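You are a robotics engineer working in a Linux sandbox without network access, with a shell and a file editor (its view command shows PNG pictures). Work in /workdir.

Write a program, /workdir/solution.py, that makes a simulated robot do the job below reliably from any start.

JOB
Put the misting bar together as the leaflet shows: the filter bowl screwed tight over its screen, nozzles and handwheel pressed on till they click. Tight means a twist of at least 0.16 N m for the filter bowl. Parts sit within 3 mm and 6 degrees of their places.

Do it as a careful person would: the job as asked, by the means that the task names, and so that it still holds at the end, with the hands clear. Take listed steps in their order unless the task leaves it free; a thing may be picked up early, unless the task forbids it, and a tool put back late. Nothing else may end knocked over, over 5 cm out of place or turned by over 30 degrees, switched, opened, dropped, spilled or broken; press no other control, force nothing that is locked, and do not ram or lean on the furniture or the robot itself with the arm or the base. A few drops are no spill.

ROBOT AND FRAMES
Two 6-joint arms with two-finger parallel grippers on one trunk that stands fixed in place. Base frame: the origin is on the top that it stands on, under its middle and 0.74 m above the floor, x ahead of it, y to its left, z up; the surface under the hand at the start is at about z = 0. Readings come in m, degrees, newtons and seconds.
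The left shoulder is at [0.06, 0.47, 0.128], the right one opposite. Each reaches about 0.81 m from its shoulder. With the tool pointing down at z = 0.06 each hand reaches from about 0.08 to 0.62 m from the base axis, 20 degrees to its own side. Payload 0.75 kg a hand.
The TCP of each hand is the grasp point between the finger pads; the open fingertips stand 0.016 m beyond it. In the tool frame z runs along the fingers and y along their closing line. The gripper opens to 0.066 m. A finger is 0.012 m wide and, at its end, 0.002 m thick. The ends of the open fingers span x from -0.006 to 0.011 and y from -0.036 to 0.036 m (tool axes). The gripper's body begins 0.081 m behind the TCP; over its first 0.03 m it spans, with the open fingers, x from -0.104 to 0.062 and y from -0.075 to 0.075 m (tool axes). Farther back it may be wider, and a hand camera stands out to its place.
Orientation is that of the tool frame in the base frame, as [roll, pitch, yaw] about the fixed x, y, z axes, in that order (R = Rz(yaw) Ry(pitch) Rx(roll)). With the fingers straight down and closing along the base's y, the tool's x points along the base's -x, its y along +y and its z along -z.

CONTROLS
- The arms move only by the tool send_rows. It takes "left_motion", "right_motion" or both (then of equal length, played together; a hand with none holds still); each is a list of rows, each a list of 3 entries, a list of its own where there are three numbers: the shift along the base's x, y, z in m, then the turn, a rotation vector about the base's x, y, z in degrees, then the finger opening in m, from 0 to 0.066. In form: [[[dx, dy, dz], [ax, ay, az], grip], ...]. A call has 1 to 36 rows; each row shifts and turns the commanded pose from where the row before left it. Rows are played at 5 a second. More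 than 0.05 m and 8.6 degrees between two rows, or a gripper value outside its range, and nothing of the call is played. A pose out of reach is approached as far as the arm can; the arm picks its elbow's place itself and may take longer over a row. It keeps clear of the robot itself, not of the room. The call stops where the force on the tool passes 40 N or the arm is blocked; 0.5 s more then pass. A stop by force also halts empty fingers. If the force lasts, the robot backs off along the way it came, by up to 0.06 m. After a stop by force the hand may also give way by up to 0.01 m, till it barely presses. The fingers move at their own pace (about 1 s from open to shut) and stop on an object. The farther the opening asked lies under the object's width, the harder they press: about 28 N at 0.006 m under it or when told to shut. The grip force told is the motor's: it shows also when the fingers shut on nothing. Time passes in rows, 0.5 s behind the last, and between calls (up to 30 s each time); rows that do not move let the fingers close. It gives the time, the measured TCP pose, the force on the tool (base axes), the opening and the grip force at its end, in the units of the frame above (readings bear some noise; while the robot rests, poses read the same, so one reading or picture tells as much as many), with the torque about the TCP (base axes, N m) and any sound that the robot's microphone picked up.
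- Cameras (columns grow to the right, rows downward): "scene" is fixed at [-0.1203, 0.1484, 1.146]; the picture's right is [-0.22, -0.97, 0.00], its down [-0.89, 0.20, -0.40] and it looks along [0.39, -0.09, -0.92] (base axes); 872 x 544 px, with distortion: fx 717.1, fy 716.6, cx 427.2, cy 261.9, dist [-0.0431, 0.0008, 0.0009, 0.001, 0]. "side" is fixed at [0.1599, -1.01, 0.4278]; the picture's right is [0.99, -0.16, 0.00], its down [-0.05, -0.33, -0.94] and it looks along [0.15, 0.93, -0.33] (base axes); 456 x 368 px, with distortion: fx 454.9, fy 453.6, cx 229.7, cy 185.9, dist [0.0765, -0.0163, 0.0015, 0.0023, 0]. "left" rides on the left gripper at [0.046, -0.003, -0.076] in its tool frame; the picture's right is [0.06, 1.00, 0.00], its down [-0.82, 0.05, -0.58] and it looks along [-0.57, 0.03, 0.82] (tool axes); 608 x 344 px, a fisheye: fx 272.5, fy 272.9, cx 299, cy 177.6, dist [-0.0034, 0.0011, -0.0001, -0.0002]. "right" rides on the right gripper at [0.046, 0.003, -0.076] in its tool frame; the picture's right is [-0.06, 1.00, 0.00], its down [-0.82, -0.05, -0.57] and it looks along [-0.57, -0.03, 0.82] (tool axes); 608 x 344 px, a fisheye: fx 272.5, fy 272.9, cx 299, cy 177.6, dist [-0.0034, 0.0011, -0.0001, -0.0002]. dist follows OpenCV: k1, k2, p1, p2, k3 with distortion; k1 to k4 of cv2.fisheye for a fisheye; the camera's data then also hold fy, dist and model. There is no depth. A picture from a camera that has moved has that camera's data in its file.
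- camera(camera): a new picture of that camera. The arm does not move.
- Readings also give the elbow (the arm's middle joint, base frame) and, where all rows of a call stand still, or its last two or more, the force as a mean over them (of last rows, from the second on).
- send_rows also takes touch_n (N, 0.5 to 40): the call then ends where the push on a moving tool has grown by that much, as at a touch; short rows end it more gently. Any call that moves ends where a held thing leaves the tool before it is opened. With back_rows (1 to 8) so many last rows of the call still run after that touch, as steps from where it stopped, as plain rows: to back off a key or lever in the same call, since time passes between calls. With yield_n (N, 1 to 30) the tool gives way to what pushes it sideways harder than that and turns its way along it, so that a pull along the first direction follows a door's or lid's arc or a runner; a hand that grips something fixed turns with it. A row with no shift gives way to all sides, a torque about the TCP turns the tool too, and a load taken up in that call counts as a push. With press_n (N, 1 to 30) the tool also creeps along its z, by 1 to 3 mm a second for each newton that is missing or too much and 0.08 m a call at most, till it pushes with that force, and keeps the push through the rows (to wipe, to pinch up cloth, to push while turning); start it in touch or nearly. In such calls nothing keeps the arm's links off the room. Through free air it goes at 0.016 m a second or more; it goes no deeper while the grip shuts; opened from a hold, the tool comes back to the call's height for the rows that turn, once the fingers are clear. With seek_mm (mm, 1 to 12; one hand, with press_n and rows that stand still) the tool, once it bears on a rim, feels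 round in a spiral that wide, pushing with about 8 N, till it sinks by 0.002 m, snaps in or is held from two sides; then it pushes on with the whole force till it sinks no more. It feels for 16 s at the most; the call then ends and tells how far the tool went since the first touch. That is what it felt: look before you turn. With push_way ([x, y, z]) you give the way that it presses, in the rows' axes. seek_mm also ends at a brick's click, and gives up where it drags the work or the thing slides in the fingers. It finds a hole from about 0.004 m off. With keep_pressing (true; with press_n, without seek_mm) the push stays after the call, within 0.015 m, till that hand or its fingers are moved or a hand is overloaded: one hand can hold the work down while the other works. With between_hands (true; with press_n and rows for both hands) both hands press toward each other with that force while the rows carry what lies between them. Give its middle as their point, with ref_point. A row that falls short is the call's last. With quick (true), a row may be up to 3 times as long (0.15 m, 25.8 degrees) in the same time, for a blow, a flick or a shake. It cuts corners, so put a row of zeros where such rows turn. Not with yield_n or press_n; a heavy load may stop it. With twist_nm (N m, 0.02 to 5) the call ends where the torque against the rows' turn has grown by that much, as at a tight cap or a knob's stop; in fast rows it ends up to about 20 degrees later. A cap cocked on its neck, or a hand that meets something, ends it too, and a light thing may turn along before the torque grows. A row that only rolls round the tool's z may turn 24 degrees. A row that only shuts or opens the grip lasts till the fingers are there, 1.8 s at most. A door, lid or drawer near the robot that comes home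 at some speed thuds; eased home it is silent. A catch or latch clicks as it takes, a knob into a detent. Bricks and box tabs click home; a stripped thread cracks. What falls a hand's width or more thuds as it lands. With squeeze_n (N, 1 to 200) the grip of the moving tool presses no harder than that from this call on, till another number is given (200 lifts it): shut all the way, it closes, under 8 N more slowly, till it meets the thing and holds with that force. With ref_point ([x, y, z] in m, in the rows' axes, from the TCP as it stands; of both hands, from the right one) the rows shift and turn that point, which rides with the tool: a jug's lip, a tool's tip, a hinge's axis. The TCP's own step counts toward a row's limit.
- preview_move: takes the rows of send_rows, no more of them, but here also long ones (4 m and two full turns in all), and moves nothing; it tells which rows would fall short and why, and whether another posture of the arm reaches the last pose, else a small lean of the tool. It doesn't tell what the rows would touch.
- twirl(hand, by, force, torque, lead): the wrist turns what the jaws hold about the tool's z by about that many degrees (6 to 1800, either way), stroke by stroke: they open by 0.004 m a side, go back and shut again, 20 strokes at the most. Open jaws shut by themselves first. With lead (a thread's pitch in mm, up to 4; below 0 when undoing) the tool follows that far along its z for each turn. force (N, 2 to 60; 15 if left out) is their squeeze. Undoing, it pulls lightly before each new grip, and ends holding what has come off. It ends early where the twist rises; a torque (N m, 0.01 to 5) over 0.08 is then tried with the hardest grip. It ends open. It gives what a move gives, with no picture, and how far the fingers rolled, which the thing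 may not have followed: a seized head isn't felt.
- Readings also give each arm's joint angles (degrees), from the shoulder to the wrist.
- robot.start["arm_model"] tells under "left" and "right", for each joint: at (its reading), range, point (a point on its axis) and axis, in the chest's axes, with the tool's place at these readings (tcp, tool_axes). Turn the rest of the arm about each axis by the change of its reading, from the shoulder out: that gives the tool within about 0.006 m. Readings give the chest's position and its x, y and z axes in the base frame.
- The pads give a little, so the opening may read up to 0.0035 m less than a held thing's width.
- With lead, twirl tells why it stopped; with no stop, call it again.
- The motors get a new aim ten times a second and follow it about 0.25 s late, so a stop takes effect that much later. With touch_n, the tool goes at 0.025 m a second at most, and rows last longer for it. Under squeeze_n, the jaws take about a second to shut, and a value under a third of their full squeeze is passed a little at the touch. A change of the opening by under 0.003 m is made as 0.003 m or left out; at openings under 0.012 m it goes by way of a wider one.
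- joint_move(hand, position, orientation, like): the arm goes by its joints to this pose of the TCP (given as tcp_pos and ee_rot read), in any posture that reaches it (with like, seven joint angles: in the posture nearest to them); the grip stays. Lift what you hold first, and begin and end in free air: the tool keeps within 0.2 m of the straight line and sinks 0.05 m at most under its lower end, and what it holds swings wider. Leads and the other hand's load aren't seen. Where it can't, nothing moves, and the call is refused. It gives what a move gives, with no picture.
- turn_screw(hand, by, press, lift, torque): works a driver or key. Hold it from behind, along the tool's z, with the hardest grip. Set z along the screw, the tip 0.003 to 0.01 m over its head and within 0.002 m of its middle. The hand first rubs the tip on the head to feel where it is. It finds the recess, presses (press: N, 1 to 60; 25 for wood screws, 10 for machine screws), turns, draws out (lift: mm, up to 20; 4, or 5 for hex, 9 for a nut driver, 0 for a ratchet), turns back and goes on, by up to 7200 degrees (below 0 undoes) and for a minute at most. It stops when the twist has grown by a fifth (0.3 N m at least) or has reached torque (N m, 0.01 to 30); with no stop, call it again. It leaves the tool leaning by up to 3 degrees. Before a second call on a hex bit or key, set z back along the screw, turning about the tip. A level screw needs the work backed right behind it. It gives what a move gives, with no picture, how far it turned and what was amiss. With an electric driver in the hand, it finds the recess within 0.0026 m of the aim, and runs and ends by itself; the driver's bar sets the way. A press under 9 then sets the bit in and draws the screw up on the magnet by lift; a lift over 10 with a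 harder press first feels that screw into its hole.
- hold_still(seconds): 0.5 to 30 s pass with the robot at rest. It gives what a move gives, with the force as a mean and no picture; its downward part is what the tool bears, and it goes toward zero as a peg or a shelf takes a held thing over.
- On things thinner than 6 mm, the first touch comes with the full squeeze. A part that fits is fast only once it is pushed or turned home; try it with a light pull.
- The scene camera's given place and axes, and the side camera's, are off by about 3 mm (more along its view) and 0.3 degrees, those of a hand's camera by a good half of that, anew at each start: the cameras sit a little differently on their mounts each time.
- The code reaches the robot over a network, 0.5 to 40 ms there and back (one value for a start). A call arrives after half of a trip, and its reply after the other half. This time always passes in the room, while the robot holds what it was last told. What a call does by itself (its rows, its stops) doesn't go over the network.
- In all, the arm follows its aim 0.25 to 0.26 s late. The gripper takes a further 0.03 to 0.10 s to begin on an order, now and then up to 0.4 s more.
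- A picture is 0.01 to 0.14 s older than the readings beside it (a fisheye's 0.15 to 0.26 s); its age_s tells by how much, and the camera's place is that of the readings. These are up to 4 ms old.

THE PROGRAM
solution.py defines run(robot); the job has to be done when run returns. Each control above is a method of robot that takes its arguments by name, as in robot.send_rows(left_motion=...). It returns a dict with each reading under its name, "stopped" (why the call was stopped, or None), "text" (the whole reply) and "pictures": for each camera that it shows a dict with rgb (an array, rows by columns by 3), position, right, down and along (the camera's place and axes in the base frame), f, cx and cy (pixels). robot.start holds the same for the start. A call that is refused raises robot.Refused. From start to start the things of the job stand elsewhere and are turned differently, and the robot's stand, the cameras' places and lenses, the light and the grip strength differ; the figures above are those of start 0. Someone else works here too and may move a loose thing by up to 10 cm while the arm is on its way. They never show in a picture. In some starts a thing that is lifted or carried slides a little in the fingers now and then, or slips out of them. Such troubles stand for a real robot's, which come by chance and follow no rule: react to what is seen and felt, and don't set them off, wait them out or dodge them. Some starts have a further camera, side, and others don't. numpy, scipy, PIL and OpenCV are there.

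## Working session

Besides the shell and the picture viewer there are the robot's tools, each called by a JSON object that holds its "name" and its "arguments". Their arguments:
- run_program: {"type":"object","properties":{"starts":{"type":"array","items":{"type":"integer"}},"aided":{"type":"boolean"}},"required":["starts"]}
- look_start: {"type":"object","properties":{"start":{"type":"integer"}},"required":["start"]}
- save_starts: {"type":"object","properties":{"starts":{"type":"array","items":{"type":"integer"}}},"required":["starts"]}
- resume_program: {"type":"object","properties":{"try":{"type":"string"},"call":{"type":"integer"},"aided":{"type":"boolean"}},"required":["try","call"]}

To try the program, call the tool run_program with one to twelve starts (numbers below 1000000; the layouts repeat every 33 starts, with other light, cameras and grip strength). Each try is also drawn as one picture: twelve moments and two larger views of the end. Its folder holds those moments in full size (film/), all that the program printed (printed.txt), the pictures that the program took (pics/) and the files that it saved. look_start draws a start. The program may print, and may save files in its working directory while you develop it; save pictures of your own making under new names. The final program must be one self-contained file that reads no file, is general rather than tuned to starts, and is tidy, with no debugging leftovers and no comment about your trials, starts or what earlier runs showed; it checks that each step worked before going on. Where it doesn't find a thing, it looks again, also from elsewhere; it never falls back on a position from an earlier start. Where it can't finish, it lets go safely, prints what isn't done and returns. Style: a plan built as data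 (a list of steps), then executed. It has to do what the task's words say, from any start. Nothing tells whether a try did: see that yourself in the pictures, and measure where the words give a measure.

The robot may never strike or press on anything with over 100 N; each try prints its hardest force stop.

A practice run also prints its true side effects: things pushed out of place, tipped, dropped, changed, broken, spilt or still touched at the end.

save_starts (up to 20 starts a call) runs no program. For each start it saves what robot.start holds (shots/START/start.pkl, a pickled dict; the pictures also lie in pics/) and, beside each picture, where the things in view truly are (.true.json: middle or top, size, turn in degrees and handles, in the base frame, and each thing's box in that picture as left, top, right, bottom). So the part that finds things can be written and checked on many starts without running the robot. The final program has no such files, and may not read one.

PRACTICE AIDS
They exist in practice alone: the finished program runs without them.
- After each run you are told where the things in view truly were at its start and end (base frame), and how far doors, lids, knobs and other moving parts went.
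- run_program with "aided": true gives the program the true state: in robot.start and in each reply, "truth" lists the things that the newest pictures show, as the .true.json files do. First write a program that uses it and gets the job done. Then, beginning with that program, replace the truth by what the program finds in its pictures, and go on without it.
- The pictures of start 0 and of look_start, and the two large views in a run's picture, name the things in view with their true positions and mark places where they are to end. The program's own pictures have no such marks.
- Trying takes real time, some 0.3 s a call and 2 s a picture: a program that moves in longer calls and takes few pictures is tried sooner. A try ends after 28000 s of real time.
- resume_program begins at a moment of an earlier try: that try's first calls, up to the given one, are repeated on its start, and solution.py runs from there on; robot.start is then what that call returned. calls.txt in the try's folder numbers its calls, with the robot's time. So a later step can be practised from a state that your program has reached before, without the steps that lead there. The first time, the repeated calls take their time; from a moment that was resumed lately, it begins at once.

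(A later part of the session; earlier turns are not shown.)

{"name": "run_program", "arguments": {"starts": [0], "aided": true}}

```text
start 0: the program ran to its end; ended at 231 s after 86 calls; force stops 0; side effects: none; picture: runs/014_start0/film.png
truly, at the start (base frame, m): misting pipe middle [0.309, 0.015, 0.04], turned -86.0 degrees; black riser middle [0.435, -0.237, 0.053], turned -90.0 degrees; black riser middle [0.435, -0.289, 0.053], turned -90.0 degrees; black riser middle [0.435, -0.341, 0.053], turned -90.0 degrees; black riser middle [0.435, -0.393, 0.053], turned -90.0 degrees; filter screen middle [0.43, 0.265, 0.037], turned -90.0 degrees; orange mist nozzle middle [0.168, -0.244, 0.01], turned 127.0 degrees; orange mist nozzle middle [0.501, -0.48, 0.01], turned 104.0 degrees; orange mist nozzle middle [0.407, -0.138, 0.01], turned 46.0 degrees; orange mist nozzle middle [0.243, -0.244, 0.01], turned 162.0 degrees; filter bowl middle [0.43, 0.36, 0.04], turned 180.0 degrees; red handwheel middle [0.331, 0.402, 0.022], turned 57.0 degrees; seed cloth middle [0.326, -0.501, 0.024], its own corners [[0.227, -0.481, 0.014], [0.301, -0.509, 0.001], [0.419, -0.518, 0.001], [0.319, -0.46, 0.038]], 14% lying open; parts board middle [0.39, -0.315, 0.012], turned -90.0 degrees; parts board middle [0.39, 0.33, 0.004], turned -90.0 degrees
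truly, at the end (base frame, m): misting pipe middle [0.309, 0.015, 0.04], turned -86.0 degrees; black riser middle [0.433, -0.238, 0.053], turned -90.0 degrees; black riser middle [0.312, -0.033, 0.092], turned 64.0 degrees; black riser middle [0.433, -0.342, 0.053], turned -90.0 degrees; black riser middle [0.433, -0.394, 0.053], turned -90.0 degrees; filter screen middle [0.304, 0.077, 0.086], turned 91.0 degrees; orange mist nozzle middle [0.168, -0.244, 0.01], turned 127.0 degrees; orange mist nozzle middle [0.501, -0.48, 0.01], turned 104.0 degrees; orange mist nozzle middle [0.407, -0.138, 0.01], turned 46.0 degrees; orange mist nozzle middle [0.243, -0.244, 0.01], turned 162.0 degrees; filter bowl middle [0.304, 0.078, 0.089], turned 141.0 degrees; red handwheel middle [0.331, 0.402, 0.022], turned 57.0 degrees; seed cloth middle [0.326, -0.501, 0.024], its own corners [[0.227, -0.481, 0.014], [0.301, -0.509, 0.001], [0.419, -0.518, 0.001], [0.319, -0.46, 0.038]], 14% lying open; parts board middle [0.388, -0.316, 0.012], turned -90.0 degrees; parts board middle [0.39, 0.33, 0.004], turned -90.0 degrees
```

```bash
cd /workdir; cut -c1-520 runs/014_start0/out.txt | sed 's/dq \[[^]]*\]//' | tail -n +7
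```

```text
put cost 0.013136748759909063
hover filter screen 0.61 n=161 [-0.55  0.1   0.03  0.23 -0.99 -0.92]
pipe 0.88 [-0.01  0.   -0.08 -0.07  0.19  0.01]
above tool [309.62  73.03 136.1 ] miss [ 0.17  0.28 -0.41] F [ 0.4 -0.3  0.8] mean [-0.46, -0.48, 0.97] open 24.7 12.5  []
h=10.0 tool [309.15  73.01 131.82] miss [-0.32  0.24  1.31] F [0.1 0.1 2.6] mean [-0.31, -0.21, 2.89] open 24.7 13.1  []
     foot rel seat [-0.25 -0.14 11.3 ]
h=6.5 tool [309.01  72.95 128.93] miss [-0.44  0.15  1.91] F [-0.7  0.2  4.4] mean [-0.52, -0.12, 4.21] open 24.7 13.0  []
     foot rel seat [-0.03 -0.26  8.39]
h=0.0 tool [309.11  72.64 123.91] miss [-0.34 -0.19  3.39] F [-0.4  0.5  5.5] mean [-0.71, 0.29, 4.69] open 24.7 13.3  []
     foot rel seat [ 0.44 -0.14  3.36]
F=4 tool [309.11  72.64 123.91] miss [-0.34 -0.19  3.39] F [-1.3  0.4  8.3] mean [-0.99, 0.82, 7.77] open 24.7 12.8  []
     foot rel seat [ 0.44 -0.14  3.36]
F=8 tool [309.13  72.53 123.89] miss [-0.32 -0.31  3.37] F [-0.8  0.4 10.5] mean [-0.9, 1.14, 10.99] open 24.7 13.3  []
     foot rel seat [ 0.61 -0.11  3.34]
F=12 tool [309.25  72.55 123.89] miss [-0.23 -0.31  3.38] F [-1.   0.6 11.5] mean [-0.73, 0.69, 11.34] open 24.7 12.8  []
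     foot rel seat [ 0.71 -0.19  3.35]
eased tool [308.8   73.36 125.3 ] miss [-0.72  0.55  1.43] F [-0.5  0.2 -0.1] mean [-1.06, 0.58, -1.89] open 24.7 12.6  []
     foot rel seat [-0.44 -0.78  4.77]
open tool [309.47  72.58 124.93] miss [-0.02 -0.27  1.07] F [ 0.8 -0.6 -1.4] mean [0.07, -0.89, -0.47] open 38.7 0.0  []
  truth [([0.309, 0.015, 0.04], 0, -86.0), ([0.304, 0.077, 0.086], 0, 91.0)]
pick cost 0.007349580213238205
pre filter bowl 0.72 [ 0.06 -0.13 -0.    3.98 -2.42  0.29]
at grasp tool [437.59 357.81  55.95] miss [0.91 1.26 0.16] F [0.  0.3 1.3] mean [0.57, 0.51, 0.59] open 56.7 0.0  []
shut tool [437.54 357.23  55.87] miss [0.88 0.75 0.08] F [ 0.2 -0.4  1.9] mean [0.34, 0.07, 2.68] open 40.9 27.4  []
lifted tool [435.88 357.65  94.6 ] miss [-0.88  1.21 -1.19] F [ 0.5  0.5 -2.2] mean [0.1, -0.05, -1.43] open 40.9 28.0  []
held filter bowl 0.71 n=127 [ 0.28  0.1  -0.02  0.58  0.09 -1.2 ]
put cost 0.025876327766247608
hover filter bowl 0.60 n=132 [-0.39 -1.34 -0.   -0.17 -0.02  2.34]
pipe 0.89 [-0.   -0.01 -0.    0.19 -0.09 -0.08]
above tool [308.68  73.01 165.75] miss [-0.65  0.04 -0.11] F [ 0.7 -0.7  0.7] mean [0.33, -0.28, 0.26] open 40.7 26.7  []
h=52.0 tool [308.88  72.98 159.34] miss [-0.45  0.02 -0.52] F [ 0.8 -0.9  1.1] mean [0.28, -0.26, 0.26] open 40.7 27.5  []
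     foot rel seat [ 0.09 -0.43 51.47]
h=27.5 tool [308.6   73.41 135.17] miss [-0.73  0.44 -0.19] F [0.  0.  1.1] mean [-0.28, 0.01, 0.55] open 40.7 26.9  []
     foot rel seat [-0.34 -0.67 27.29]
h=0.0 tool [308.85  74.16 110.82] miss [-0.45  1.19  2.96] F [-0.8  2.1 10.7] mean [0.69, 0.64, 10.24] open 40.5 27.1  []
     foot rel seat [-1.07 -0.27  2.94]
F=3 tool [308.85  74.16 110.84] miss [-0.45  1.18  2.98] F [-0.9  1.3  8.9] mean [0.1, 1.43, 10.26] open 40.5 26.7  []
     foot rel seat [-1.03 -0.25  2.96]
eased tool [308.47  74.36 113.78] miss [-0.87  1.45  2.97] F [-0.3 -0.1 -1.9] mean [0.02, 0.6, -4.4] open 40.5 27.4  []
     foot rel seat [-1.5  -0.77  5.93]
  truth [([0.309, 0.015, 0.04], 0, -86.0), ([0.304, 0.078, 0.097], 0, 139.0)]
twirl tool [306.58  76.82 106.14] miss [-2.7   3.58 -4.67] F [ 0.6 -2.  -0.4] mean [1.3, -1.91, -1.07] open 61.6 0.0  ['fingers rolled: 360.0', 'strokes: 4']
['left_ft_torque: [0.03, 0.02, 0.03]', 'right_ft_torque: [0.04, 0.08, -0.04]'] None
  truth [([0.309, 0.015, 0.04], 0, -86.0), ([0.304, 0.078, 0.093], 0, 138.0)]
twirl tool [306.35  77.41  95.12] miss [ -2.86   4.1  -15.69] F [ 0.2 -1.2  0. ] mean [1.17, -1.76, -0.94] open 61.6 0.1  ['fingers rolled: 360.0', 'strokes: 4']
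['left_ft_torque: [0.02, 0.02, 0.03]', 'right_ft_torque: [0.01, 0.02, 0.01]'] None
  truth [([0.309, 0.015, 0.04], 0, -86.0), ([0.304, 0.078, 0.091], 0, 139.0)]
twirl tool [306.05  77.72  84.75] miss [ -3.11   4.35 -26.06] F [-0.2 -0.6 -0.1] mean [0.29, -0.3, -0.62] open 61.6 0.0  ['fingers rolled: 360.0', 'strokes: 4']
['left_ft_torque: [0.0, -0.01, 0.05]', 'right_ft_torque: [-0.01, 0.02, -0.01]'] None
  truth [([0.309, 0.015, 0.04], 0, -86.0), ([0.304, 0.078, 0.089], 0, 141.0)]
open tool [306.25  77.43  84.77] miss [ 0.21 -0.32  0.01] F [ 0.3 -0.2 -0.6] mean [0.59, -0.8, -0.21] open 65.5 0.1  []
  truth [([0.309, 0.015, 0.04], 0, -86.0), ([0.304, 0.078, 0.089], 0, 141.0)]
pick cost 0.25354780333297877
pre riser 0.57 [-0.02  0.11  0.    0.03 -1.12  0.07]
at grasp tool [ 434.37 -293.88   61.47] miss [-0.73 -0.81  0.39] F [-0.2 -0.1  0.6] mean [0.34, -0.15, 0.95] open 28.1 0.1  []
shut tool [ 434.66 -294.49   60.87] miss [-0.46 -1.41 -0.2 ] F [0.2 1.5 2.5] mean [-0.08, 0.14, 1.73] open 10.6 27.9  []
lifted tool [ 433.62 -294.97   99.14] miss [-1.53 -1.9  -1.93] F [-0.6 -0.5 -1.8] mean [-0.05, 0.44, -1.1] open 10.6 27.9  []
held riser 0.45 n=79 [10.5  -0.04 -0.17  0.56  7.84 -3.48]
put cost 0.20514614243188564
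hover riser 0.73 n=60 [-7.6  -0.35 -0.05 -0.36 -7.17  2.83]
pipe 0.89 [-0.03 -0.    0.06 -0.51 -0.09  0.  ]
above tool [314.23 -31.16 128.2 ] miss [-0.42 -0.29 -0.77] F [-1.6 -2.9 -0.5] mean [-1.45, -3.19, -0.99] open 10.6 28.6  []
h=23.0 tool [313.54 -31.45 121.81] miss [-1.16 -0.6  -1.16] F [-0.8 -0.1  0.6] mean [-0.29, -0.49, 0.41] open 10.6 28.1  []
     foot rel seat [ 0.64 -1.21 21.84]
h=13.0 tool [314.16 -30.68 118.02] miss [-0.49  0.23  5.06] F [-0.3 -1.4  8.5] mean [-0.48, -1.26, 8.74] open 10.6 27.9  []
     foot rel seat [-0.35 -0.26 18.05]
h=0.0 tool [314.7  -30.01 109.41] miss [0.13 1.03 9.46] F [ 0.4 -1.4 10.6] mean [-0.12, -0.74, 11.17] open 10.6 28.2  []
     foot rel seat [-1.55  0.67  9.42]
F=5 tool [314.61 -30.29 106.22] miss [0.04 0.77 6.27] F [ 0.4 -0.2 11.1] mean [0.41, -0.34, 11.04] open 10.6 28.4  []
     foot rel seat [-1.33  0.61  6.23]
F=10 tool [314.64 -30.23 105.22] miss [0.05 0.79 5.26] F [ 0.8 -0.9 11. ] mean [0.22, -1.04, 10.38] open 10.6 27.9  []
     foot rel seat [-1.23  0.55  5.23]
F=15 tool [314.61 -30.1  102.83] miss [0.01 0.89 2.87] F [ 2.6  1.8 11.7] mean [2.14, 1.64, 11.39] open 10.6 28.3  []
     foot rel seat [-1.23  0.44  2.84]
F=20 tool [314.75 -30.26  99.9 ] miss [ 0.13  0.68 -0.06] F [ 0.9  1.7 16.9] mean [1.94, 1.75, 16.74] open 10.6 27.9  []
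     foot rel seat [-0.86  0.5  -0.08]
F=25 tool [314.83 -30.27  99.19] miss [ 0.21  0.66 -0.77] F [ 1.6  2.4 20.1] mean [1.45, 1.97, 20.59] open 10.6 27.4  []
     foot rel seat [-0.78  0.55 -0.79]
eased tool [314.83 -30.27  99.19] miss [ 0.21  0.66 -0.77] F [2.  2.6 5. ] mean [2.07, 2.38, 4.35] open 10.6 27.8  []
     foot rel seat [-0.78  0.55 -0.79]
open tool [314.83 -30.27  99.19] miss [ 0.21  0.66 -0.77] F [0.5 1.2 0. ] mean [0.09, 0.22, 0.71] open 24.7 0.1  []
  truth [([0.309, 0.015, 0.04], 0, -86.0), ([0.433, -0.238, 0.053], 0, -90.0), ([0.312, -0.033, 0.092], 1, 64.0), ([0.433, -0.342, 0.053], 0, -90.0), ([0.433, -0.394, 0.053], 0, -90.0)]
```

```bash
cd /workdir/dev; wc -l *.py; cat core.py track.py
```

```text
   32 aid.py
   35 base.py
  148 bench.py
  207 core.py
   11 dbg.py
   27 e1.py
   24 e2.py
   15 e3.py
   16 e4.py
   56 e5.py
   27 fing0.py
   29 fing1.py
   15 fr.py
   50 geo0.py
   31 grasp.py
   84 kin.py
   49 kin0.py
   62 kinds.py
   31 m0.py
   25 parts1.py
   59 pipe1.py
   20 pipe2.py
   22 q.py
  198 rig.py
   45 shapes.py
    9 show.py
   61 tools.py
  158 track.py
   97 world.py
 1643 total
import cv2
import numpy as np
from scipy.linalg import block_diag
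from scipy.sparse.csgraph import dijkstra
from scipy.spatial import ConvexHull
from scipy.spatial.transform import Rotation

MM = 0.001
UP = np.array([0.0, 0.0, 1.0])


def unit(v):
    v = np.asarray(v, float)
    return v / np.maximum(np.linalg.norm(v, axis=-1, keepdims=True), 1e-12)


def turn(w):
    return Rotation.from_rotvec(w).as_matrix()


def rotvec(R):
    return Rotation.from_matrix(R).as_rotvec()


def pose(R=np.eye(3), p=(0, 0, 0)):
    T = np.eye(4)
    T[:3, :3], T[:3, 3] = R, p
    return T


def inv(T):
    return pose(T[:3, :3].T, -T[:3, :3].T @ T[:3, 3])


def apply(T, X):
    return np.asarray(X, float) @ T[:3, :3].T + T[:3, 3]


def nudge(v):
    """The pose that turns by v[:3] and shifts by v[3:]."""
    return pose(turn(v[:3]), v[3:])


def gap(A, B):
    """The six numbers v with A @ nudge(v) = B."""
    D = inv(A) @ B
    return np.r_[rotvec(D[:3, :3]), D[:3, 3]]


class View:
    """A picture with its lens; points are given in the camera's frame."""

    def __init__(self, pic):
        self.rgb = np.ascontiguousarray(pic["rgb"])
        self.h, self.w = self.rgb.shape[:2]
        self.f = np.array([pic["f"], pic.get("fy", pic["f"])])
        self.c = np.array([pic["cx"], pic["cy"]])
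        self.dist = np.r_[pic.get("dist", ()), np.zeros(5)]
        self.fisheye = pic.get("model") == "fisheye"
        axes = np.stack([pic["right"], pic["down"], pic["along"]], 1)
        self.given = pose(Rotation.from_matrix(axes).as_matrix(), pic["position"])
        self.img = self.rgb.astype(np.float32)

    def project(self, X):
        d = self.dist
        x, y, z = X[..., 0], X[..., 1], X[..., 2]
        if self.fisheye:
            r = np.hypot(x, y) + 1e-12
            t = np.arctan2(r, z)
            q = t * t
            s = t * (1 + q * (d[0] + q * (d[1] + q * (d[2] + q * d[3])))) / r
            u, v = x * s, y * s
        else:
            z = np.maximum(z, 1e-3)
            x, y = x / z, y / z
            q = np.minimum(x * x + y * y, 2.0)
            s = 1 + q * (d[0] + q * (d[1] + q * d[4]))
            u = x * s + 2 * d[2] * x * y + d[3] * (q + 2 * x * x)
            v = y * s + d[2] * (q + 2 * y * y) + 2 * d[3] * x * y
        return np.stack([u, v], -1) * self.f + self.c

    def rays(self, uv):
        want = np.asarray(uv, float)
        aim = (want - self.c) / self.f
        for _ in range(4):
            if self.fisheye:
                t = np.linalg.norm(aim, axis=-1, keepdims=True) + 1e-12
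                D = np.concatenate([aim * np.sin(t) / t, np.cos(t)], -1)
            else:
                D = unit(np.concatenate([aim, np.ones_like(aim[..., :1])], -1))
            aim = aim + (want - self.project(D)) / self.f
        return D


def sample(img, uv):
    """Bilinear look-up of an image at pixel places of any shape."""
    flat = uv.reshape(-1, 2).astype(np.float32)
    n = len(flat)
    grid = np.zeros((n // 1024 + 1, 1024, 2), np.float32)
    grid.reshape(-1, 2)[:n] = flat
    out = cv2.remap(img, grid, None, cv2.INTER_LINEAR, borderMode=cv2.BORDER_CONSTANT)
    return out.reshape((-1,) + img.shape[2:])[:n].reshape(uv.shape[:-1] + img.shape[2:])


class Lathe:
    """A solid of revolution about its frame's z. The profile, (radius, height, colour of the next stretch) in mm,
    runs up the outside from the foot."""

    def __init__(self, profile, frame=np.eye(4), creases=None):
        self.r = np.array([p[0] for p in profile]) * MM
        self.z = np.array([p[1] for p in profile]) * MM
        self.colour = np.array([p[2] for p in profile[:-1]])
        self.frame = frame
        along = unit(np.stack([np.diff(self.r), np.diff(self.z)], 1))
        self.normal = np.stack([along[:, 1], -along[:, 0]], 1)
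        self.creases = [i for i in range(len(self.r)) if self.r[i] > 0] if creases is None else creases

    def hit(self, eye, D):
        """Distance, colour and normal where rays from the eye first meet the solid."""
        R = self.frame[:3, :3]
        e, d = (eye - self.frame[:3, 3]) @ R, D @ R
        dist, colour, normal = np.full(len(D), np.inf), np.zeros(len(D), int), np.zeros((len(D), 3))
        mid = np.array([0, 0, (self.z.min() + self.z.max()) / 2]) - e
        near = np.flatnonzero(mid @ mid - (d @ mid) ** 2 < self.r.max() ** 2 + np.ptp(self.z) ** 2 / 4)
        if not len(near):
            return dist, colour, normal
        d = d[near]
        dz = np.diff(self.z)
        dz = np.where(np.abs(dz) < 1e-5, 1e-5, dz)
        k = np.diff(self.r) / dz
        m = self.r[:-1] + k * (e[2] - self.z[:-1])
        a = (d[:, :2] ** 2).sum(1)[:, None] - (k * d[:, 2:]) ** 2
        b = (d[:, :2] @ e[:2])[:, None] - m * k * d[:, 2:]
        root = b * b - a * (e[:2] @ e[:2] - m * m)
        a = np.where(np.abs(a) < 1e-14, 1e-14, a)
        t = (-b[..., None] + np.sqrt(np.maximum(root, 0))[..., None] * [-1, 1]) / a[..., None]
        part = (e[2] + t * d[:, 2, None, None] - self.z[:-1, None]) / dz[:, None]
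        t = np.where((root[..., None] > 0) & (part >= 0) & (part <= 1) & (t > 0), t, np.inf).min(2)
        seg = t.argmin(1)
        dist[near], colour[near] = t.min(1), self.colour[seg]
        radial = unit(e[:2] + d[:, :2] * np.minimum(dist[near], 9)[:, None])
        normal[near] = np.c_[radial * self.normal[seg, :1], self.normal[seg, 1]] @ R.T
        return dist, colour, normal

    def edges(self, eye, step):
        """Points and tangents along the creases and the outline seen from the eye."""
        e = apply(inv(self.frame), eye)
        base, far = np.arctan2(e[1], e[0]), np.hypot(e[0], e[1]) + 1e-9
        P, T = [], []
        for i in self.creases:
            n = max(8, int(2 * np.pi * round(self.r[i], 3) / step))
            a = base + (np.arange(n) + 0.5) * 2 * np.pi / n
            P.append(np.stack([self.r[i] * np.cos(a), self.r[i] * np.sin(a), np.full(n, self.z[i])], 1))
            T.append(np.stack([-np.sin(a), np.cos(a), np.zeros(n)], 1))
        for i, (nr, nz) in enumerate(self.normal):
            cos = (self.r[i] - nz / nr * (e[2] - self.z[i])) / far if nr > 0.2 else 2
            if abs(cos) < 1:
                n = max(1, int(np.hypot(self.r[i + 1] - self.r[i], self.z[i + 1] - self.z[i]) / step))
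                for a in base + np.arccos(cos) * np.array([-1, 1]):
                    ends = np.stack([self.r[i:i + 2] * np.cos(a), self.r[i:i + 2] * np.sin(a), self.z[i:i + 2]], 1)
                    P.append(ends[0] + (np.arange(n)[:, None] + 0.5) / n * (ends[1] - ends[0]))
                    T.append(np.tile(unit(ends[1] - ends[0]), (n, 1)))
        if not P:
            return np.zeros((0, 3)), np.zeros((0, 3))
        return apply(self.frame, np.vstack(P)), np.vstack(T) @ self.frame[:3, :3].T


class Hull:
    """A convex solid round some corners (mm); lines names the pairs of corners that count as edges."""

    def __init__(self, corners, colour, lines=(), frame=np.eye(4)):
        self.corners, self.colour, self.lines = apply(frame, np.array(corners) * MM), colour, lines
        self.planes = ConvexHull(self.corners).equations

    def hit(self, eye, D):
        rate = D @ self.planes[:, :3].T
        t = -(self.planes[:, :3] @ eye + self.planes[:, 3]) / np.where(np.abs(rate) < 1e-12, 1e-12, rate)
        entries = np.where(rate < -1e-12, t, -np.inf)
        enter, leave = entries.max(1), np.where(rate < -1e-12, np.inf, t).min(1)
        dist = np.where((enter < leave) & (enter > 0), enter, np.inf)
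        return dist, np.full(len(D), self.colour), self.planes[entries.argmax(1), :3]

    def edges(self, eye, step):
        P, T = [np.zeros((0, 3))], [np.zeros((0, 3))]
        for a, b in (self.corners[list(line)] for line in self.lines):
            n = max(1, int(np.linalg.norm(b - a) / step / 1.5))
            P.append(a + (np.arange(n)[:, None] + 0.5) / n * (b - a))
            T.append(np.tile(unit(b - a), (n, 1)))
        return np.vstack(P), np.vstack(T)


def block(lo, hi, colour, rim=False, frame=np.eye(4)):
    """A box between two corners (mm); with rim, the rim of its top counts as edges."""
    ring = [(lo[0], lo[1]), (hi[0], lo[1]), (hi[0], hi[1]), (lo[0], hi[1])]
    lines = [(0, 1), (1, 2), (2, 3), (3, 0)] if rim else []
    return Hull([(x, y, z) for z in (hi[2], lo[2]) for x, y in ring], colour, lines, frame)


def cast(solids, eye, D):
    """Distance, colour, normal and solid's number at the first hit of each ray."""
    dist, colour = np.full(len(D), np.inf), np.zeros(len(D), int)
    normal, which = np.zeros((len(D), 3)), np.full(len(D), -1)
    for i, solid in enumerate(solids):
        t, c, n = solid.hit(eye, D)
        k = t < dist
        dist[k], colour[k], normal[k], which[k] = t[k], c[k], n[k], i
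    return dist, colour, normal, which
from core import *

NONE, WHITE, BLACK, BRASS, GREY, RED, ORANGE, BLUE, CLEAR, BROWN, HOLE, MESH = range(12)
PALETTE = np.array([[150, 146, 140], [235, 235, 235], [62, 62, 62], [230, 185, 50], [170, 170, 170], [230, 55, 50],
                    [240, 130, 50], [65, 125, 230], [160, 170, 185], [125, 100, 80], [120, 120, 120],
                    [150, 140, 130]], float)
VIVID = (BRASS, RED, ORANGE, BLUE)


def features(rgb):
    """Log brightness, red over green and green over blue."""
    total = (rgb[..., 0] + rgb[..., 1] + rgb[..., 2]) / 3 + 10
    return np.stack([np.log(total), (rgb[..., 0] - rgb[..., 1]) / total, (rgb[..., 1] - rgb[..., 2]) / total], -1)


def prepare(view):
    view.feat = features(cv2.GaussianBlur(view.img, (0, 0), 0.6))
    view.free = np.zeros((view.h, view.w), np.float32)
    view.free[3:-3, 3:-3] = 1
    if view.fisheye:
        v, u = np.mgrid[:view.h, :view.w]
        view.free[np.hypot(u - view.c[0], v - view.c[1]) > 0.485 * view.w] = 0
    view.slopes = {}
    return view


def slopes(view, blur):
    if blur not in view.slopes:
        soft = cv2.GaussianBlur(view.feat, (0, 0), blur) * (blur * 2.5 / 8)
        view.slopes[blur] = [cv2.Sobel(soft, -1, *d) * view.free[..., None] for d in ((1, 0), (0, 1))]
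    return view.slopes[blur]


class Outline:
    """The visible edges of some solids at the pose T (in the camera's frame), with the change of colour across each."""

    def __init__(self, view, solids, T, up=UP, others=(), pitch=4.0, step=None):
        R, eye = T[:3, :3], inv(T)[:3, 3]
        step = step or max(1.2 * MM, pitch * np.linalg.norm(eye) / view.f[0])
        P, D = map(np.vstack, zip(*[s.edges(eye, step) for s in solids]))
        index = np.flatnonzero(sample(view.free, view.project(apply(T, P))) > 0.9)
        P, D = P[index], D[index]
        scene = list(solids) + list(others)
        seen = cast(scene, eye, unit(P - eye))[0] > np.linalg.norm(P - eye, axis=1) - MM
        P, D, index = P[seen], D[seen], index[seen]
        uv = view.project(apply(T, P))
        normal = unit(view.project(apply(T, P + D * 1e-4)) - uv)[:, ::-1] * [1, -1]
        sides = np.concatenate([uv - normal, uv + normal])
        _, colour, facing, _ = cast(scene, eye, view.rays(sides) @ R)
        shade = np.where(colour == NONE, 1, 0.68 + 0.32 * np.maximum(facing @ up, 0))
        before, after = np.split(features(PALETTE[colour] * shade[:, None]), 2)
        colours = colour.reshape(2, -1)
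        change = after - before
        vivid = np.isin(colours, VIVID).any(0)
        change[vivid & (colours[0] != colours[1]) & (colours != BLACK).all(0), 0] *= 0.2
        change[vivid & (colours[0] == colours[1])] *= 0.7
        size = np.linalg.norm(change, axis=1)
        keep = size > 0.15
        self.view, self.P, self.normal, self.index = view, P[keep], normal[keep], index[keep]
        self.change, self.size, self.colours = unit(change[keep]), size[keep], colours[:, keep]

    def pixels(self, T):
        """Where the edges lie in the picture, and how that changes with T @ nudge(v)."""
        X = apply(T, self.P)
        uv = self.view.project(X)
        shift = np.stack([self.view.project(X + a * 1e-5) - uv for a in T[:3, :3].T], -1) / 1e-5
        return uv, np.concatenate([np.cross(self.P[:, None], shift), shift], -1)

    def support(self, uv, blur):
        """Mean agreement with the picture for each of many placings uv of the edges."""
        gx, gy = slopes(self.view, blur)
        a = (self.change * self.normal[:, :1]).astype(np.float32)
        b = (self.change * self.normal[:, 1:]).astype(np.float32)
        step = np.einsum("hnc,nc->hn", sample(gx, uv), a) + np.einsum("hnc,nc->hn", sample(gy, uv), b)
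        return np.tanh(step / (0.6 * self.size).astype(np.float32)) @ np.sqrt(self.size) / np.sqrt(self.size).sum()

    def measure(self, uv, reach):
        """How far along its normal each edge truly lies, and how plainly it shows there."""
        s = np.arange(-reach - 2, reach + 2.01, 0.5)
        line = uv[:, None] + s[:, None] * self.normal[:, None]
        side = self.normal[:, None, ::-1] * [1, -1]
        feat = sample(self.view.feat, line - side) + sample(self.view.feat, line + side)
        raw = sample(self.view.img, line - side) + sample(self.view.img, line) + sample(self.view.img, line + side)
        plain = np.tanh(np.einsum("nsc,nc->ns", feat[:, 6:] - feat[:, :-6], self.change) / self.size[:, None])
        sharp = np.linalg.norm(raw[:, 5:-1] + raw[:, 4:-2] - raw[:, 2:-4] - raw[:, 1:-5], axis=2)
        peak = (sharp[:, 1:-1] >= sharp[:, :-2]) & (sharp[:, 1:-1] > sharp[:, 2:])
        plain = plain[:, 1:-1] * peak * (sample(self.view.free, line[:, 4:-4]) > 0.9)
        best = (plain * np.exp(-0.5 * (s[4:-4] / reach) ** 2)).argmax(1)
        n = np.arange(len(uv))
        a, b, c = (sharp[n, best + k] for k in range(3))
        fine = np.clip(0.25 * (a - c) / np.minimum(a - 2 * b + c, -1e-6), -0.25, 0.25)
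        return s[4:-4][best] + fine, np.clip(plain[n, best] * 1.6 - 0.2, 0, 1)


class Fit:
    """A pose fitted to a picture: T, what the picture tells of it (info, pull) and the share of edges that agree."""

    def __init__(self, T, info=np.zeros((6, 6)), pull=np.zeros(6), score=0.0, count=0):
        self.T, self.info, self.pull, self.score, self.count = T, info, pull, score, count


def refine(view, solids, T, prior, cov, reaches=(5, 3, 2, 2), **how):
    stiff = np.linalg.inv(cov)
    for k, reach in enumerate(reaches):
        if k in (0, 2):
            edges = Outline(view, solids, T, **how)
            if len(edges.P) < 12:
                return Fit(T)
        uv, J = edges.pixels(T)
        off, plain = edges.measure(uv, reach)
        A = np.einsum("ni,nij->nj", edges.normal, J)
        trust = plain * np.minimum(edges.size * 2, 1) * min(1, 80 / len(off)) / 0.5 ** 2
        v = np.zeros(6)
        for width in (reach * 0.6, reach * 0.4, reach * 0.3):
            w = trust / (1 + ((off - A @ v) / width) ** 2) ** 2
            info, pull = A.T @ (A * w[:, None]), A.T @ (w * off)
            v = np.linalg.solve(info + stiff, pull - stiff @ gap(prior, T))
        T = T @ nudge(v)
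    agree = plain * np.exp(-0.5 * (off - A @ v) ** 2)
    return Fit(T, info, pull - info @ v, agree @ edges.size / edges.size.sum(), len(off))


def locate(view, solids, prior, cov, tries=3, draws=2500, **how):
    """The best fit of the solids near the prior pose, whose doubt is cov."""
    edges = Outline(view, solids, prior, pitch=6.0, **how)
    if len(edges.P) < 12:
        return Fit(prior)
    uv, J = edges.pixels(prior)
    J = J.reshape(-1, 6) @ np.linalg.cholesky(cov)
    spread = np.sqrt((J ** 2).sum() / len(uv))
    rng = np.random.default_rng(0)
    starts = [np.zeros(6)]
    if spread > 2.5:
        def rate(Z, blur):
            return edges.support(uv + (Z @ J.T).reshape(len(Z), -1, 2), blur) - 0.003 * (Z ** 2).sum(1)

        blurs = [b for b in (6, 3, 1.5) if b < spread * 0.7]
        Z = rng.standard_normal((draws, 6)) * 1.3
        order, starts = np.argsort(-rate(Z, blurs[0])), []
        moved = J.T @ J / len(uv)
        for z in Z[order[:300]]:
            if len(starts) < tries and all((z - s) @ moved @ (z - s) > (2.5 * blurs[0]) ** 2 for s in starts):
                starts.append(z)
        for blur in np.repeat(blurs, 2):
            wobble = np.linalg.cholesky(np.linalg.inv(moved * 3 / blur ** 2 + np.eye(6) * 2))
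            for i, z in enumerate(starts):
                Z = z + rng.standard_normal((150, 6)) @ wobble.T
                starts[i] = Z[np.argsort(-rate(Z, blur))[:6]].mean(0)
    fits = [refine(view, solids, prior @ nudge(np.linalg.cholesky(cov) @ z), prior, cov, **how) for z in starts]
    stiff = np.linalg.inv(cov)
    return max(fits, key=lambda f: f.score - 0.003 * gap(prior, f.T) @ stiff @ gap(prior, f.T))


def doubt_about(centre, angle, shift):
    """Covariance of a pose that may be turned (degrees) about a point of its own frame and shifted (m)."""
    G = np.eye(6)
    G[3:, :3] = np.cross(np.eye(3), centre)
    return G @ np.diag(np.r_[np.radians(angle) * np.ones(3), shift * np.ones(3)] ** 2) @ G.T
```

```bash
cd /workdir/dev; cat shapes.py kin.py world.py
```

```text
from track import *


def at(x=0.0, y=0.0, z=0.0):
    return pose(p=np.array([x, y, z]) * MM)


def about_z(angle):
    return pose(turn([0, 0, angle]))


def fingers(opening, frame=np.eye(4)):
    """The two fingers, each a wedge on a knuckle, in the tool's frame."""
    wedge = [(8, -0.1, 16.3), (-1.8, -0.1, 16.3), (8, 2, 16.3), (-1.8, 2, 16.3),
             (18.1, 24.2, -34.7), (18.1, 4.9, -34.7), (-20.1, 4.9, -34.7), (-20.1, 22.2, -34.7)]
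    knuckle = [(x, y, z) for x, z in ((17, -35), (26, -42), (27, -49), (23, -57), (21, -79), (-31, -79), (-20, -35))
               for y in (3, 24)]
    return [Hull([(x, side * (y + opening / 2 / MM), z) for x, y, z in corners], BLACK, lines, frame)
            for side in (-1, 1) for corners, lines in ((wedge, [(0, 1), (2, 4), (1, 6)]), (knuckle, []))]


STEM, HEAD, SOCKETS = -124.2, -62.2, (-0.5, 47.5, 95.5, 143.5)


def pipe_solids():
    """The pipe on its plate; x runs from the hose barb to the end cap."""
    along = pose(turn([0, np.pi / 2, 0]), [0, 0, 29.8 * MM])
    solids = [
        block([-167.7, -44.3, 0], [182.5, 44.3, 8.4], GREY, rim=True),
        Lathe([(0, -181.7, BRASS), (6.8, -181.7, BRASS), (6.8, -151.7, BRASS), (10.6, -151.7, BRASS),
               (10.6, -142.4, WHITE), (12.6, -142.4, WHITE), (12.6, 165.2, WHITE), (16, 165.2, WHITE),
               (16, 179.3, WHITE), (0, 179.3, NONE)], along),
        Lathe([(15.8, 9.9, BRASS), (15.8, 49.8, BRASS), (8.85, 54.2, BRASS), (8.85, 66, BRASS), (3.7, 66, BRASS),
               (3.7, 73.7, BRASS), (2.1, 80, BRASS), (0, 80, NONE)], at(STEM)),
        Lathe([(22.7, 9.8, BLACK), (22.7, 55.5, BLACK), (17.2, 55.5, BLACK), (17.2, 67.3, BLACK), (13.2, 67.3, BLACK),
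               (13.2, 54, BLACK), (0, 54, NONE)], at(HEAD), [0, 1, 3, 4])]
    for x in SOCKETS:
        solids.append(Lathe([(11, 29.8, WHITE), (11, 70.4, WHITE), (7.4, 70.4, WHITE), (5.9, 69.4, HOLE),
                             (5.9, 50, HOLE), (0, 50, NONE)], at(x), [1, 3]))
        solids.append(Lathe([(0, x - 16, WHITE), (15.4, x - 16, WHITE), (15.4, x + 16, WHITE), (0, x + 16, NONE)], along))
    return solids + [block([x - 5.1, side * 10.7, 8.4], [x + 5.1, side * 16.5, 35.1], BLACK, rim=True)
                     for x in (24.3, 120.4) for side in (-1, 1)]


PIPE = pipe_solids()
from core import *


def spin(axis, angle):
    return Rotation.from_rotvec(np.multiply.outer(angle, axis)).as_matrix()


def wrap(angle):
    return (angle + np.pi) % (2 * np.pi) - np.pi


class Chain:
    """The kinematics of one arm; joint angles are in radians, one row a posture."""

    def __init__(self, start, name):
        model = start["arm_model"][name]
        point = np.array(model["point"])
        upper = point[3] - point[1]
        self.sense = np.sign(model["axis"][0][2])
        self.shoulder = point[1] + np.round(start["chest position"], 3)
        self.upper, self.fore = np.linalg.norm(upper), np.linalg.norm(point[5] - point[3])
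        self.hand = np.linalg.norm(model["tcp"] - point[5])
        heading = self.sense * np.radians(model["at"][0])
        self.crook = np.arctan2(upper[:2] @ [np.cos(heading), np.sin(heading)], upper[2]) - np.radians(model["at"][1])
        self.limits = np.radians(np.delete(model["range"], 2, 0))

    def forward(self, Q):
        """The joints' points and axes, and the tool's poses."""
        Q = np.atleast_2d(Q)
        roll, pitch = UP * self.sense, np.array([0.0, 1, 0])
        links = [(roll, 0 * UP), (pitch, self.upper * np.array([np.sin(self.crook), 0, np.cos(self.crook)])),
                 (pitch, self.fore * UP), (roll, 0 * UP), (pitch, 0 * UP), (roll, self.hand * UP)]
        R, p = np.tile(np.eye(3), (len(Q), 1, 1)), np.tile(self.shoulder, (len(Q), 1))
        points, axes = [], []
        for angle, (axis, link) in zip(Q.T, links):
            points.append(p)
            axes.append(R @ axis)
            R = R @ spin(axis, angle)
            p = p + R @ link
        T = np.tile(np.eye(4), (len(Q), 1, 1))
        T[:, :3, :3], T[:, :3, 3] = R, p
        return np.stack(points, 1), np.stack(axes, 1), T

    def tool(self, q):
        return self.forward(q)[2][0]

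    def jacobian(self, q):
        """Turn and shift of the tool (base axes) for each joint."""
        points, axes, T = (x[0] for x in self.forward(q))
        return np.c_[axes, np.cross(axes, T[:3, 3] - points)].T

    def inverse(self, T):
        """Postures for these tool poses, elbow up and wrist bent down, and the least room any joint has left."""
        T = np.reshape(T, (-1, 4, 4))
        w = T[:, :3, 3] - self.hand * T[:, :3, 2] - self.shoulder
        heading, far = np.arctan2(w[:, 1], w[:, 0]), np.linalg.norm(w, axis=1)
        bend = np.arccos(np.clip((far ** 2 - self.upper ** 2 - self.fore ** 2) / (2 * self.upper * self.fore), -1, 1))
        lean = np.arccos(w[:, 2] / far) - np.arctan2(self.fore * np.sin(bend), self.upper + self.fore * np.cos(bend))
        W = (spin(UP, heading) @ spin([0, 1, 0], lean + bend)).transpose(0, 2, 1) @ T[:, :3, :3]
        Q = np.stack([self.sense * heading, lean - self.crook, bend + self.crook,
                      self.sense * np.arctan2(W[:, 1, 2], W[:, 0, 2]), np.arccos(np.clip(W[:, 2, 2], -1, 1)),
                      self.sense * np.arctan2(W[:, 2, 1], -W[:, 2, 0])], 1)
        return Q, self.room(Q)

    def room(self, Q):
        """How far (radians) postures keep from the joints' ends, a straight elbow and a straight wrist."""
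        lo = np.maximum(self.limits[:, 0], [-9, -9, self.crook + 0.12, -9, 0.15, -9])
        return np.minimum(Q - lo, self.limits[:, 1] - Q).min(-1)

    def weight(self, Q):
        """Roughly the torque of gravity on each joint (N m)."""
        points, axes, T = self.forward(Q)
        masses = [(1, 0.8, (points[:, 1] + points[:, 2]) / 2), (2, 0.55, 0.4 * points[:, 2] + 0.6 * points[:, 4]),
                  (5, 0.7, points[:, 4] + T[:, :3, :3] @ [-0.02, 0, 0.09])]
        return sum((np.arange(6) <= last) * (np.cross(centre[:, None] - points, -9.81 * mass * UP) * axes).sum(2)
                   for last, mass, centre in masses)

    def read(self, reply, name):
        """The posture that best fits all of a reply's readings."""
        q = np.radians(np.delete(reply[name + "_joint angles"], 2))
        T, R = self.tool(q), Rotation.from_euler("xyz", reply[name + "_ee_rot"], degrees=True).as_matrix()
        miss = np.r_[rotvec(R @ T[:3, :3].T), reply[name + "_tcp_pos"] - T[:3, 3]]
        J, w = self.jacobian(q), np.repeat([1 / 0.001, 1 / 0.0001], 3) ** 2
        return q + np.linalg.solve(J.T * w @ J + np.eye(6) / 0.0008 ** 2, J.T @ (w * miss))
from shapes import *
from kin import *


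class Prism:
    """An obstacle: a box between two corners (mm) in some frame, grown sideways by a radius."""

    def __init__(self, lo, hi, frame=np.eye(4), radius=0.0):
        lo, hi = np.array(lo) * MM, np.array(hi) * MM
        centre = frame @ pose(p=(lo + hi) / 2)
        self.back, self.half, self.radius = inv(centre), (hi - lo) / 2, radius * MM
        reach = np.abs(centre[:3, :3]) @ (self.half + [self.radius, self.radius, 0])
        self.lo, self.hi = centre[:3, 3] - reach, centre[:3, 3] + reach

    def distance(self, X):
        x, y, z = (np.abs(apply(self.back, X)) - self.half).T
        flat = np.hypot(np.maximum(x, 0), np.maximum(y, 0)) + np.minimum(np.maximum(x, y), 0) - self.radius
        return np.hypot(np.maximum(flat, 0), np.maximum(z, 0)) + np.minimum(np.maximum(flat, z), 0)


def rod(radius, z0, z1, frame):
    return Prism([0, 0, z0], [0, 0, z1], frame, radius)


def clearance(balls, obstacles, enough=0.03):
    """The least distance of each row of balls (x, y, z, radius) from the obstacles."""
    flat = balls.reshape(-1, 4)
    lo, hi = (flat[:, :3] - flat[:, 3:] - enough).T.copy(), (flat[:, :3] + flat[:, 3:] + enough).T.copy()
    least = np.full(len(flat), enough)
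    for thing in obstacles:
        near = np.flatnonzero(((lo < thing.hi[:, None]) & (hi > thing.lo[:, None])).all(0))
        if len(near):
            least[near] = np.minimum(least[near], thing.distance(flat[near, :3]) - flat[near, 3])
    return least.reshape(balls.shape[:-1]).min(-1)


def hand_balls(opening):
    """Balls that cover the gripper, with a margin that grows away from the fingertips."""
    balls = [(x, y, -98, 25) for x in (-14, 10) for y in (-57, -28, 0, 28, 57)]
    balls += [(-86, 0, -112, 38), (-55, 0, -120, 33), (50, 0, -86, 20), (35, 0, -105, 24), (0, 0, -130, 47),
              (0, 0, -165, 47)]
    for side in (-1, 1):
        balls += [(x, side * (opening / 2 / MM + 13.5), z, 15) for x in (-19, -1, 16) for z in (-44, -60, -76)]
        for z in (16.3, 11, 4, -4, -13, -23, -34):
            k = (16.3 - z) / 51
            balls += [(x, side * (opening / 2 / MM + y), z, 1.5 + 3 * k)
                      for x in np.linspace(-1.8 - 18.3 * k, 8 + 10.1 * k, 3 + (k > 0.5)) for y in (5 * k, 2 + 22 * k)]
    return np.array(balls) * MM


def carried(T, balls):
    """The balls as they lie in each of the frames T."""
    centres = np.einsum("nij,kj->nki", T[:, :3, :3], balls[:, :3]) + T[:, None, :3, 3]
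    return np.concatenate([centres, np.broadcast_to(balls[:, 3:], centres.shape[:2] + (1,))], 2)


def arm_balls(chain, Q, tool_balls):
    """Balls that cover the arm in each posture: the upper arm's five first, then forearm and tool."""
    points, axes, T = chain.forward(Q)
    shoulder, elbow, wrist = points[:, 1], points[:, 2], points[:, 4]
    corner = elbow - np.sin(chain.crook) * np.cross(axes[:, 1], elbow - shoulder)
    links = [(shoulder, corner, t, 0.055) for t in (0.4, 0.55, 0.7, 0.85, 1)]
    links += [(elbow, wrist, t, 0.05 if t < 0.8 else 0.06) for t in np.linspace(0, 1, 8)]
    balls = np.stack([np.c_[a + (b - a) * t, np.full(len(T), r)] for a, b, t, r in links], 1)
    return np.concatenate([balls, carried(T, tool_balls)], 1)


TABLE = Prism([-2000, -2000, -500], [2000, 2000, 0])
FIXTURES = [Prism([-2000, 645, 0], [2000, 900, 2000]), rod(62, 0, 25, at()), rod(32, 0, 1100, at())]


def stand(chain):
    """The foot and the shoulder housing of an arm."""
    foot = pose(p=chain.shoulder * [1, 1, 0])
    return [rod(105, 0, 14, foot), rod(68, 0, 160, foot), Prism([-170, -55, 0], [0, 55, 75], foot)]


def route(start, goal, waypoints, is_free):
    """The shortest chain of postures from start to goal by way of the waypoints whose every leg is free, or None."""
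    nodes = np.vstack([start, goal, waypoints])
    cost = np.linalg.norm((nodes[:, None] - nodes) * [1, 1, 0.8, 0.4, 0.5, 0.3], axis=2) + 0.15
    checked = set()
    for _ in range(150):
        before = dijkstra(cost, indices=0, return_predecessors=True)[1]
        if before[1] < 0:
            break
        path = [1]
        while path[0]:
            path.insert(0, before[path[0]])
        for a, b in zip(path, path[1:]):
            if (a, b) not in checked and not is_free(nodes[a], nodes[b]):
                cost[a, b] = cost[b, a] = np.inf
                break
            checked.add((a, b))
        else:
            return nodes[path]
    return None
```

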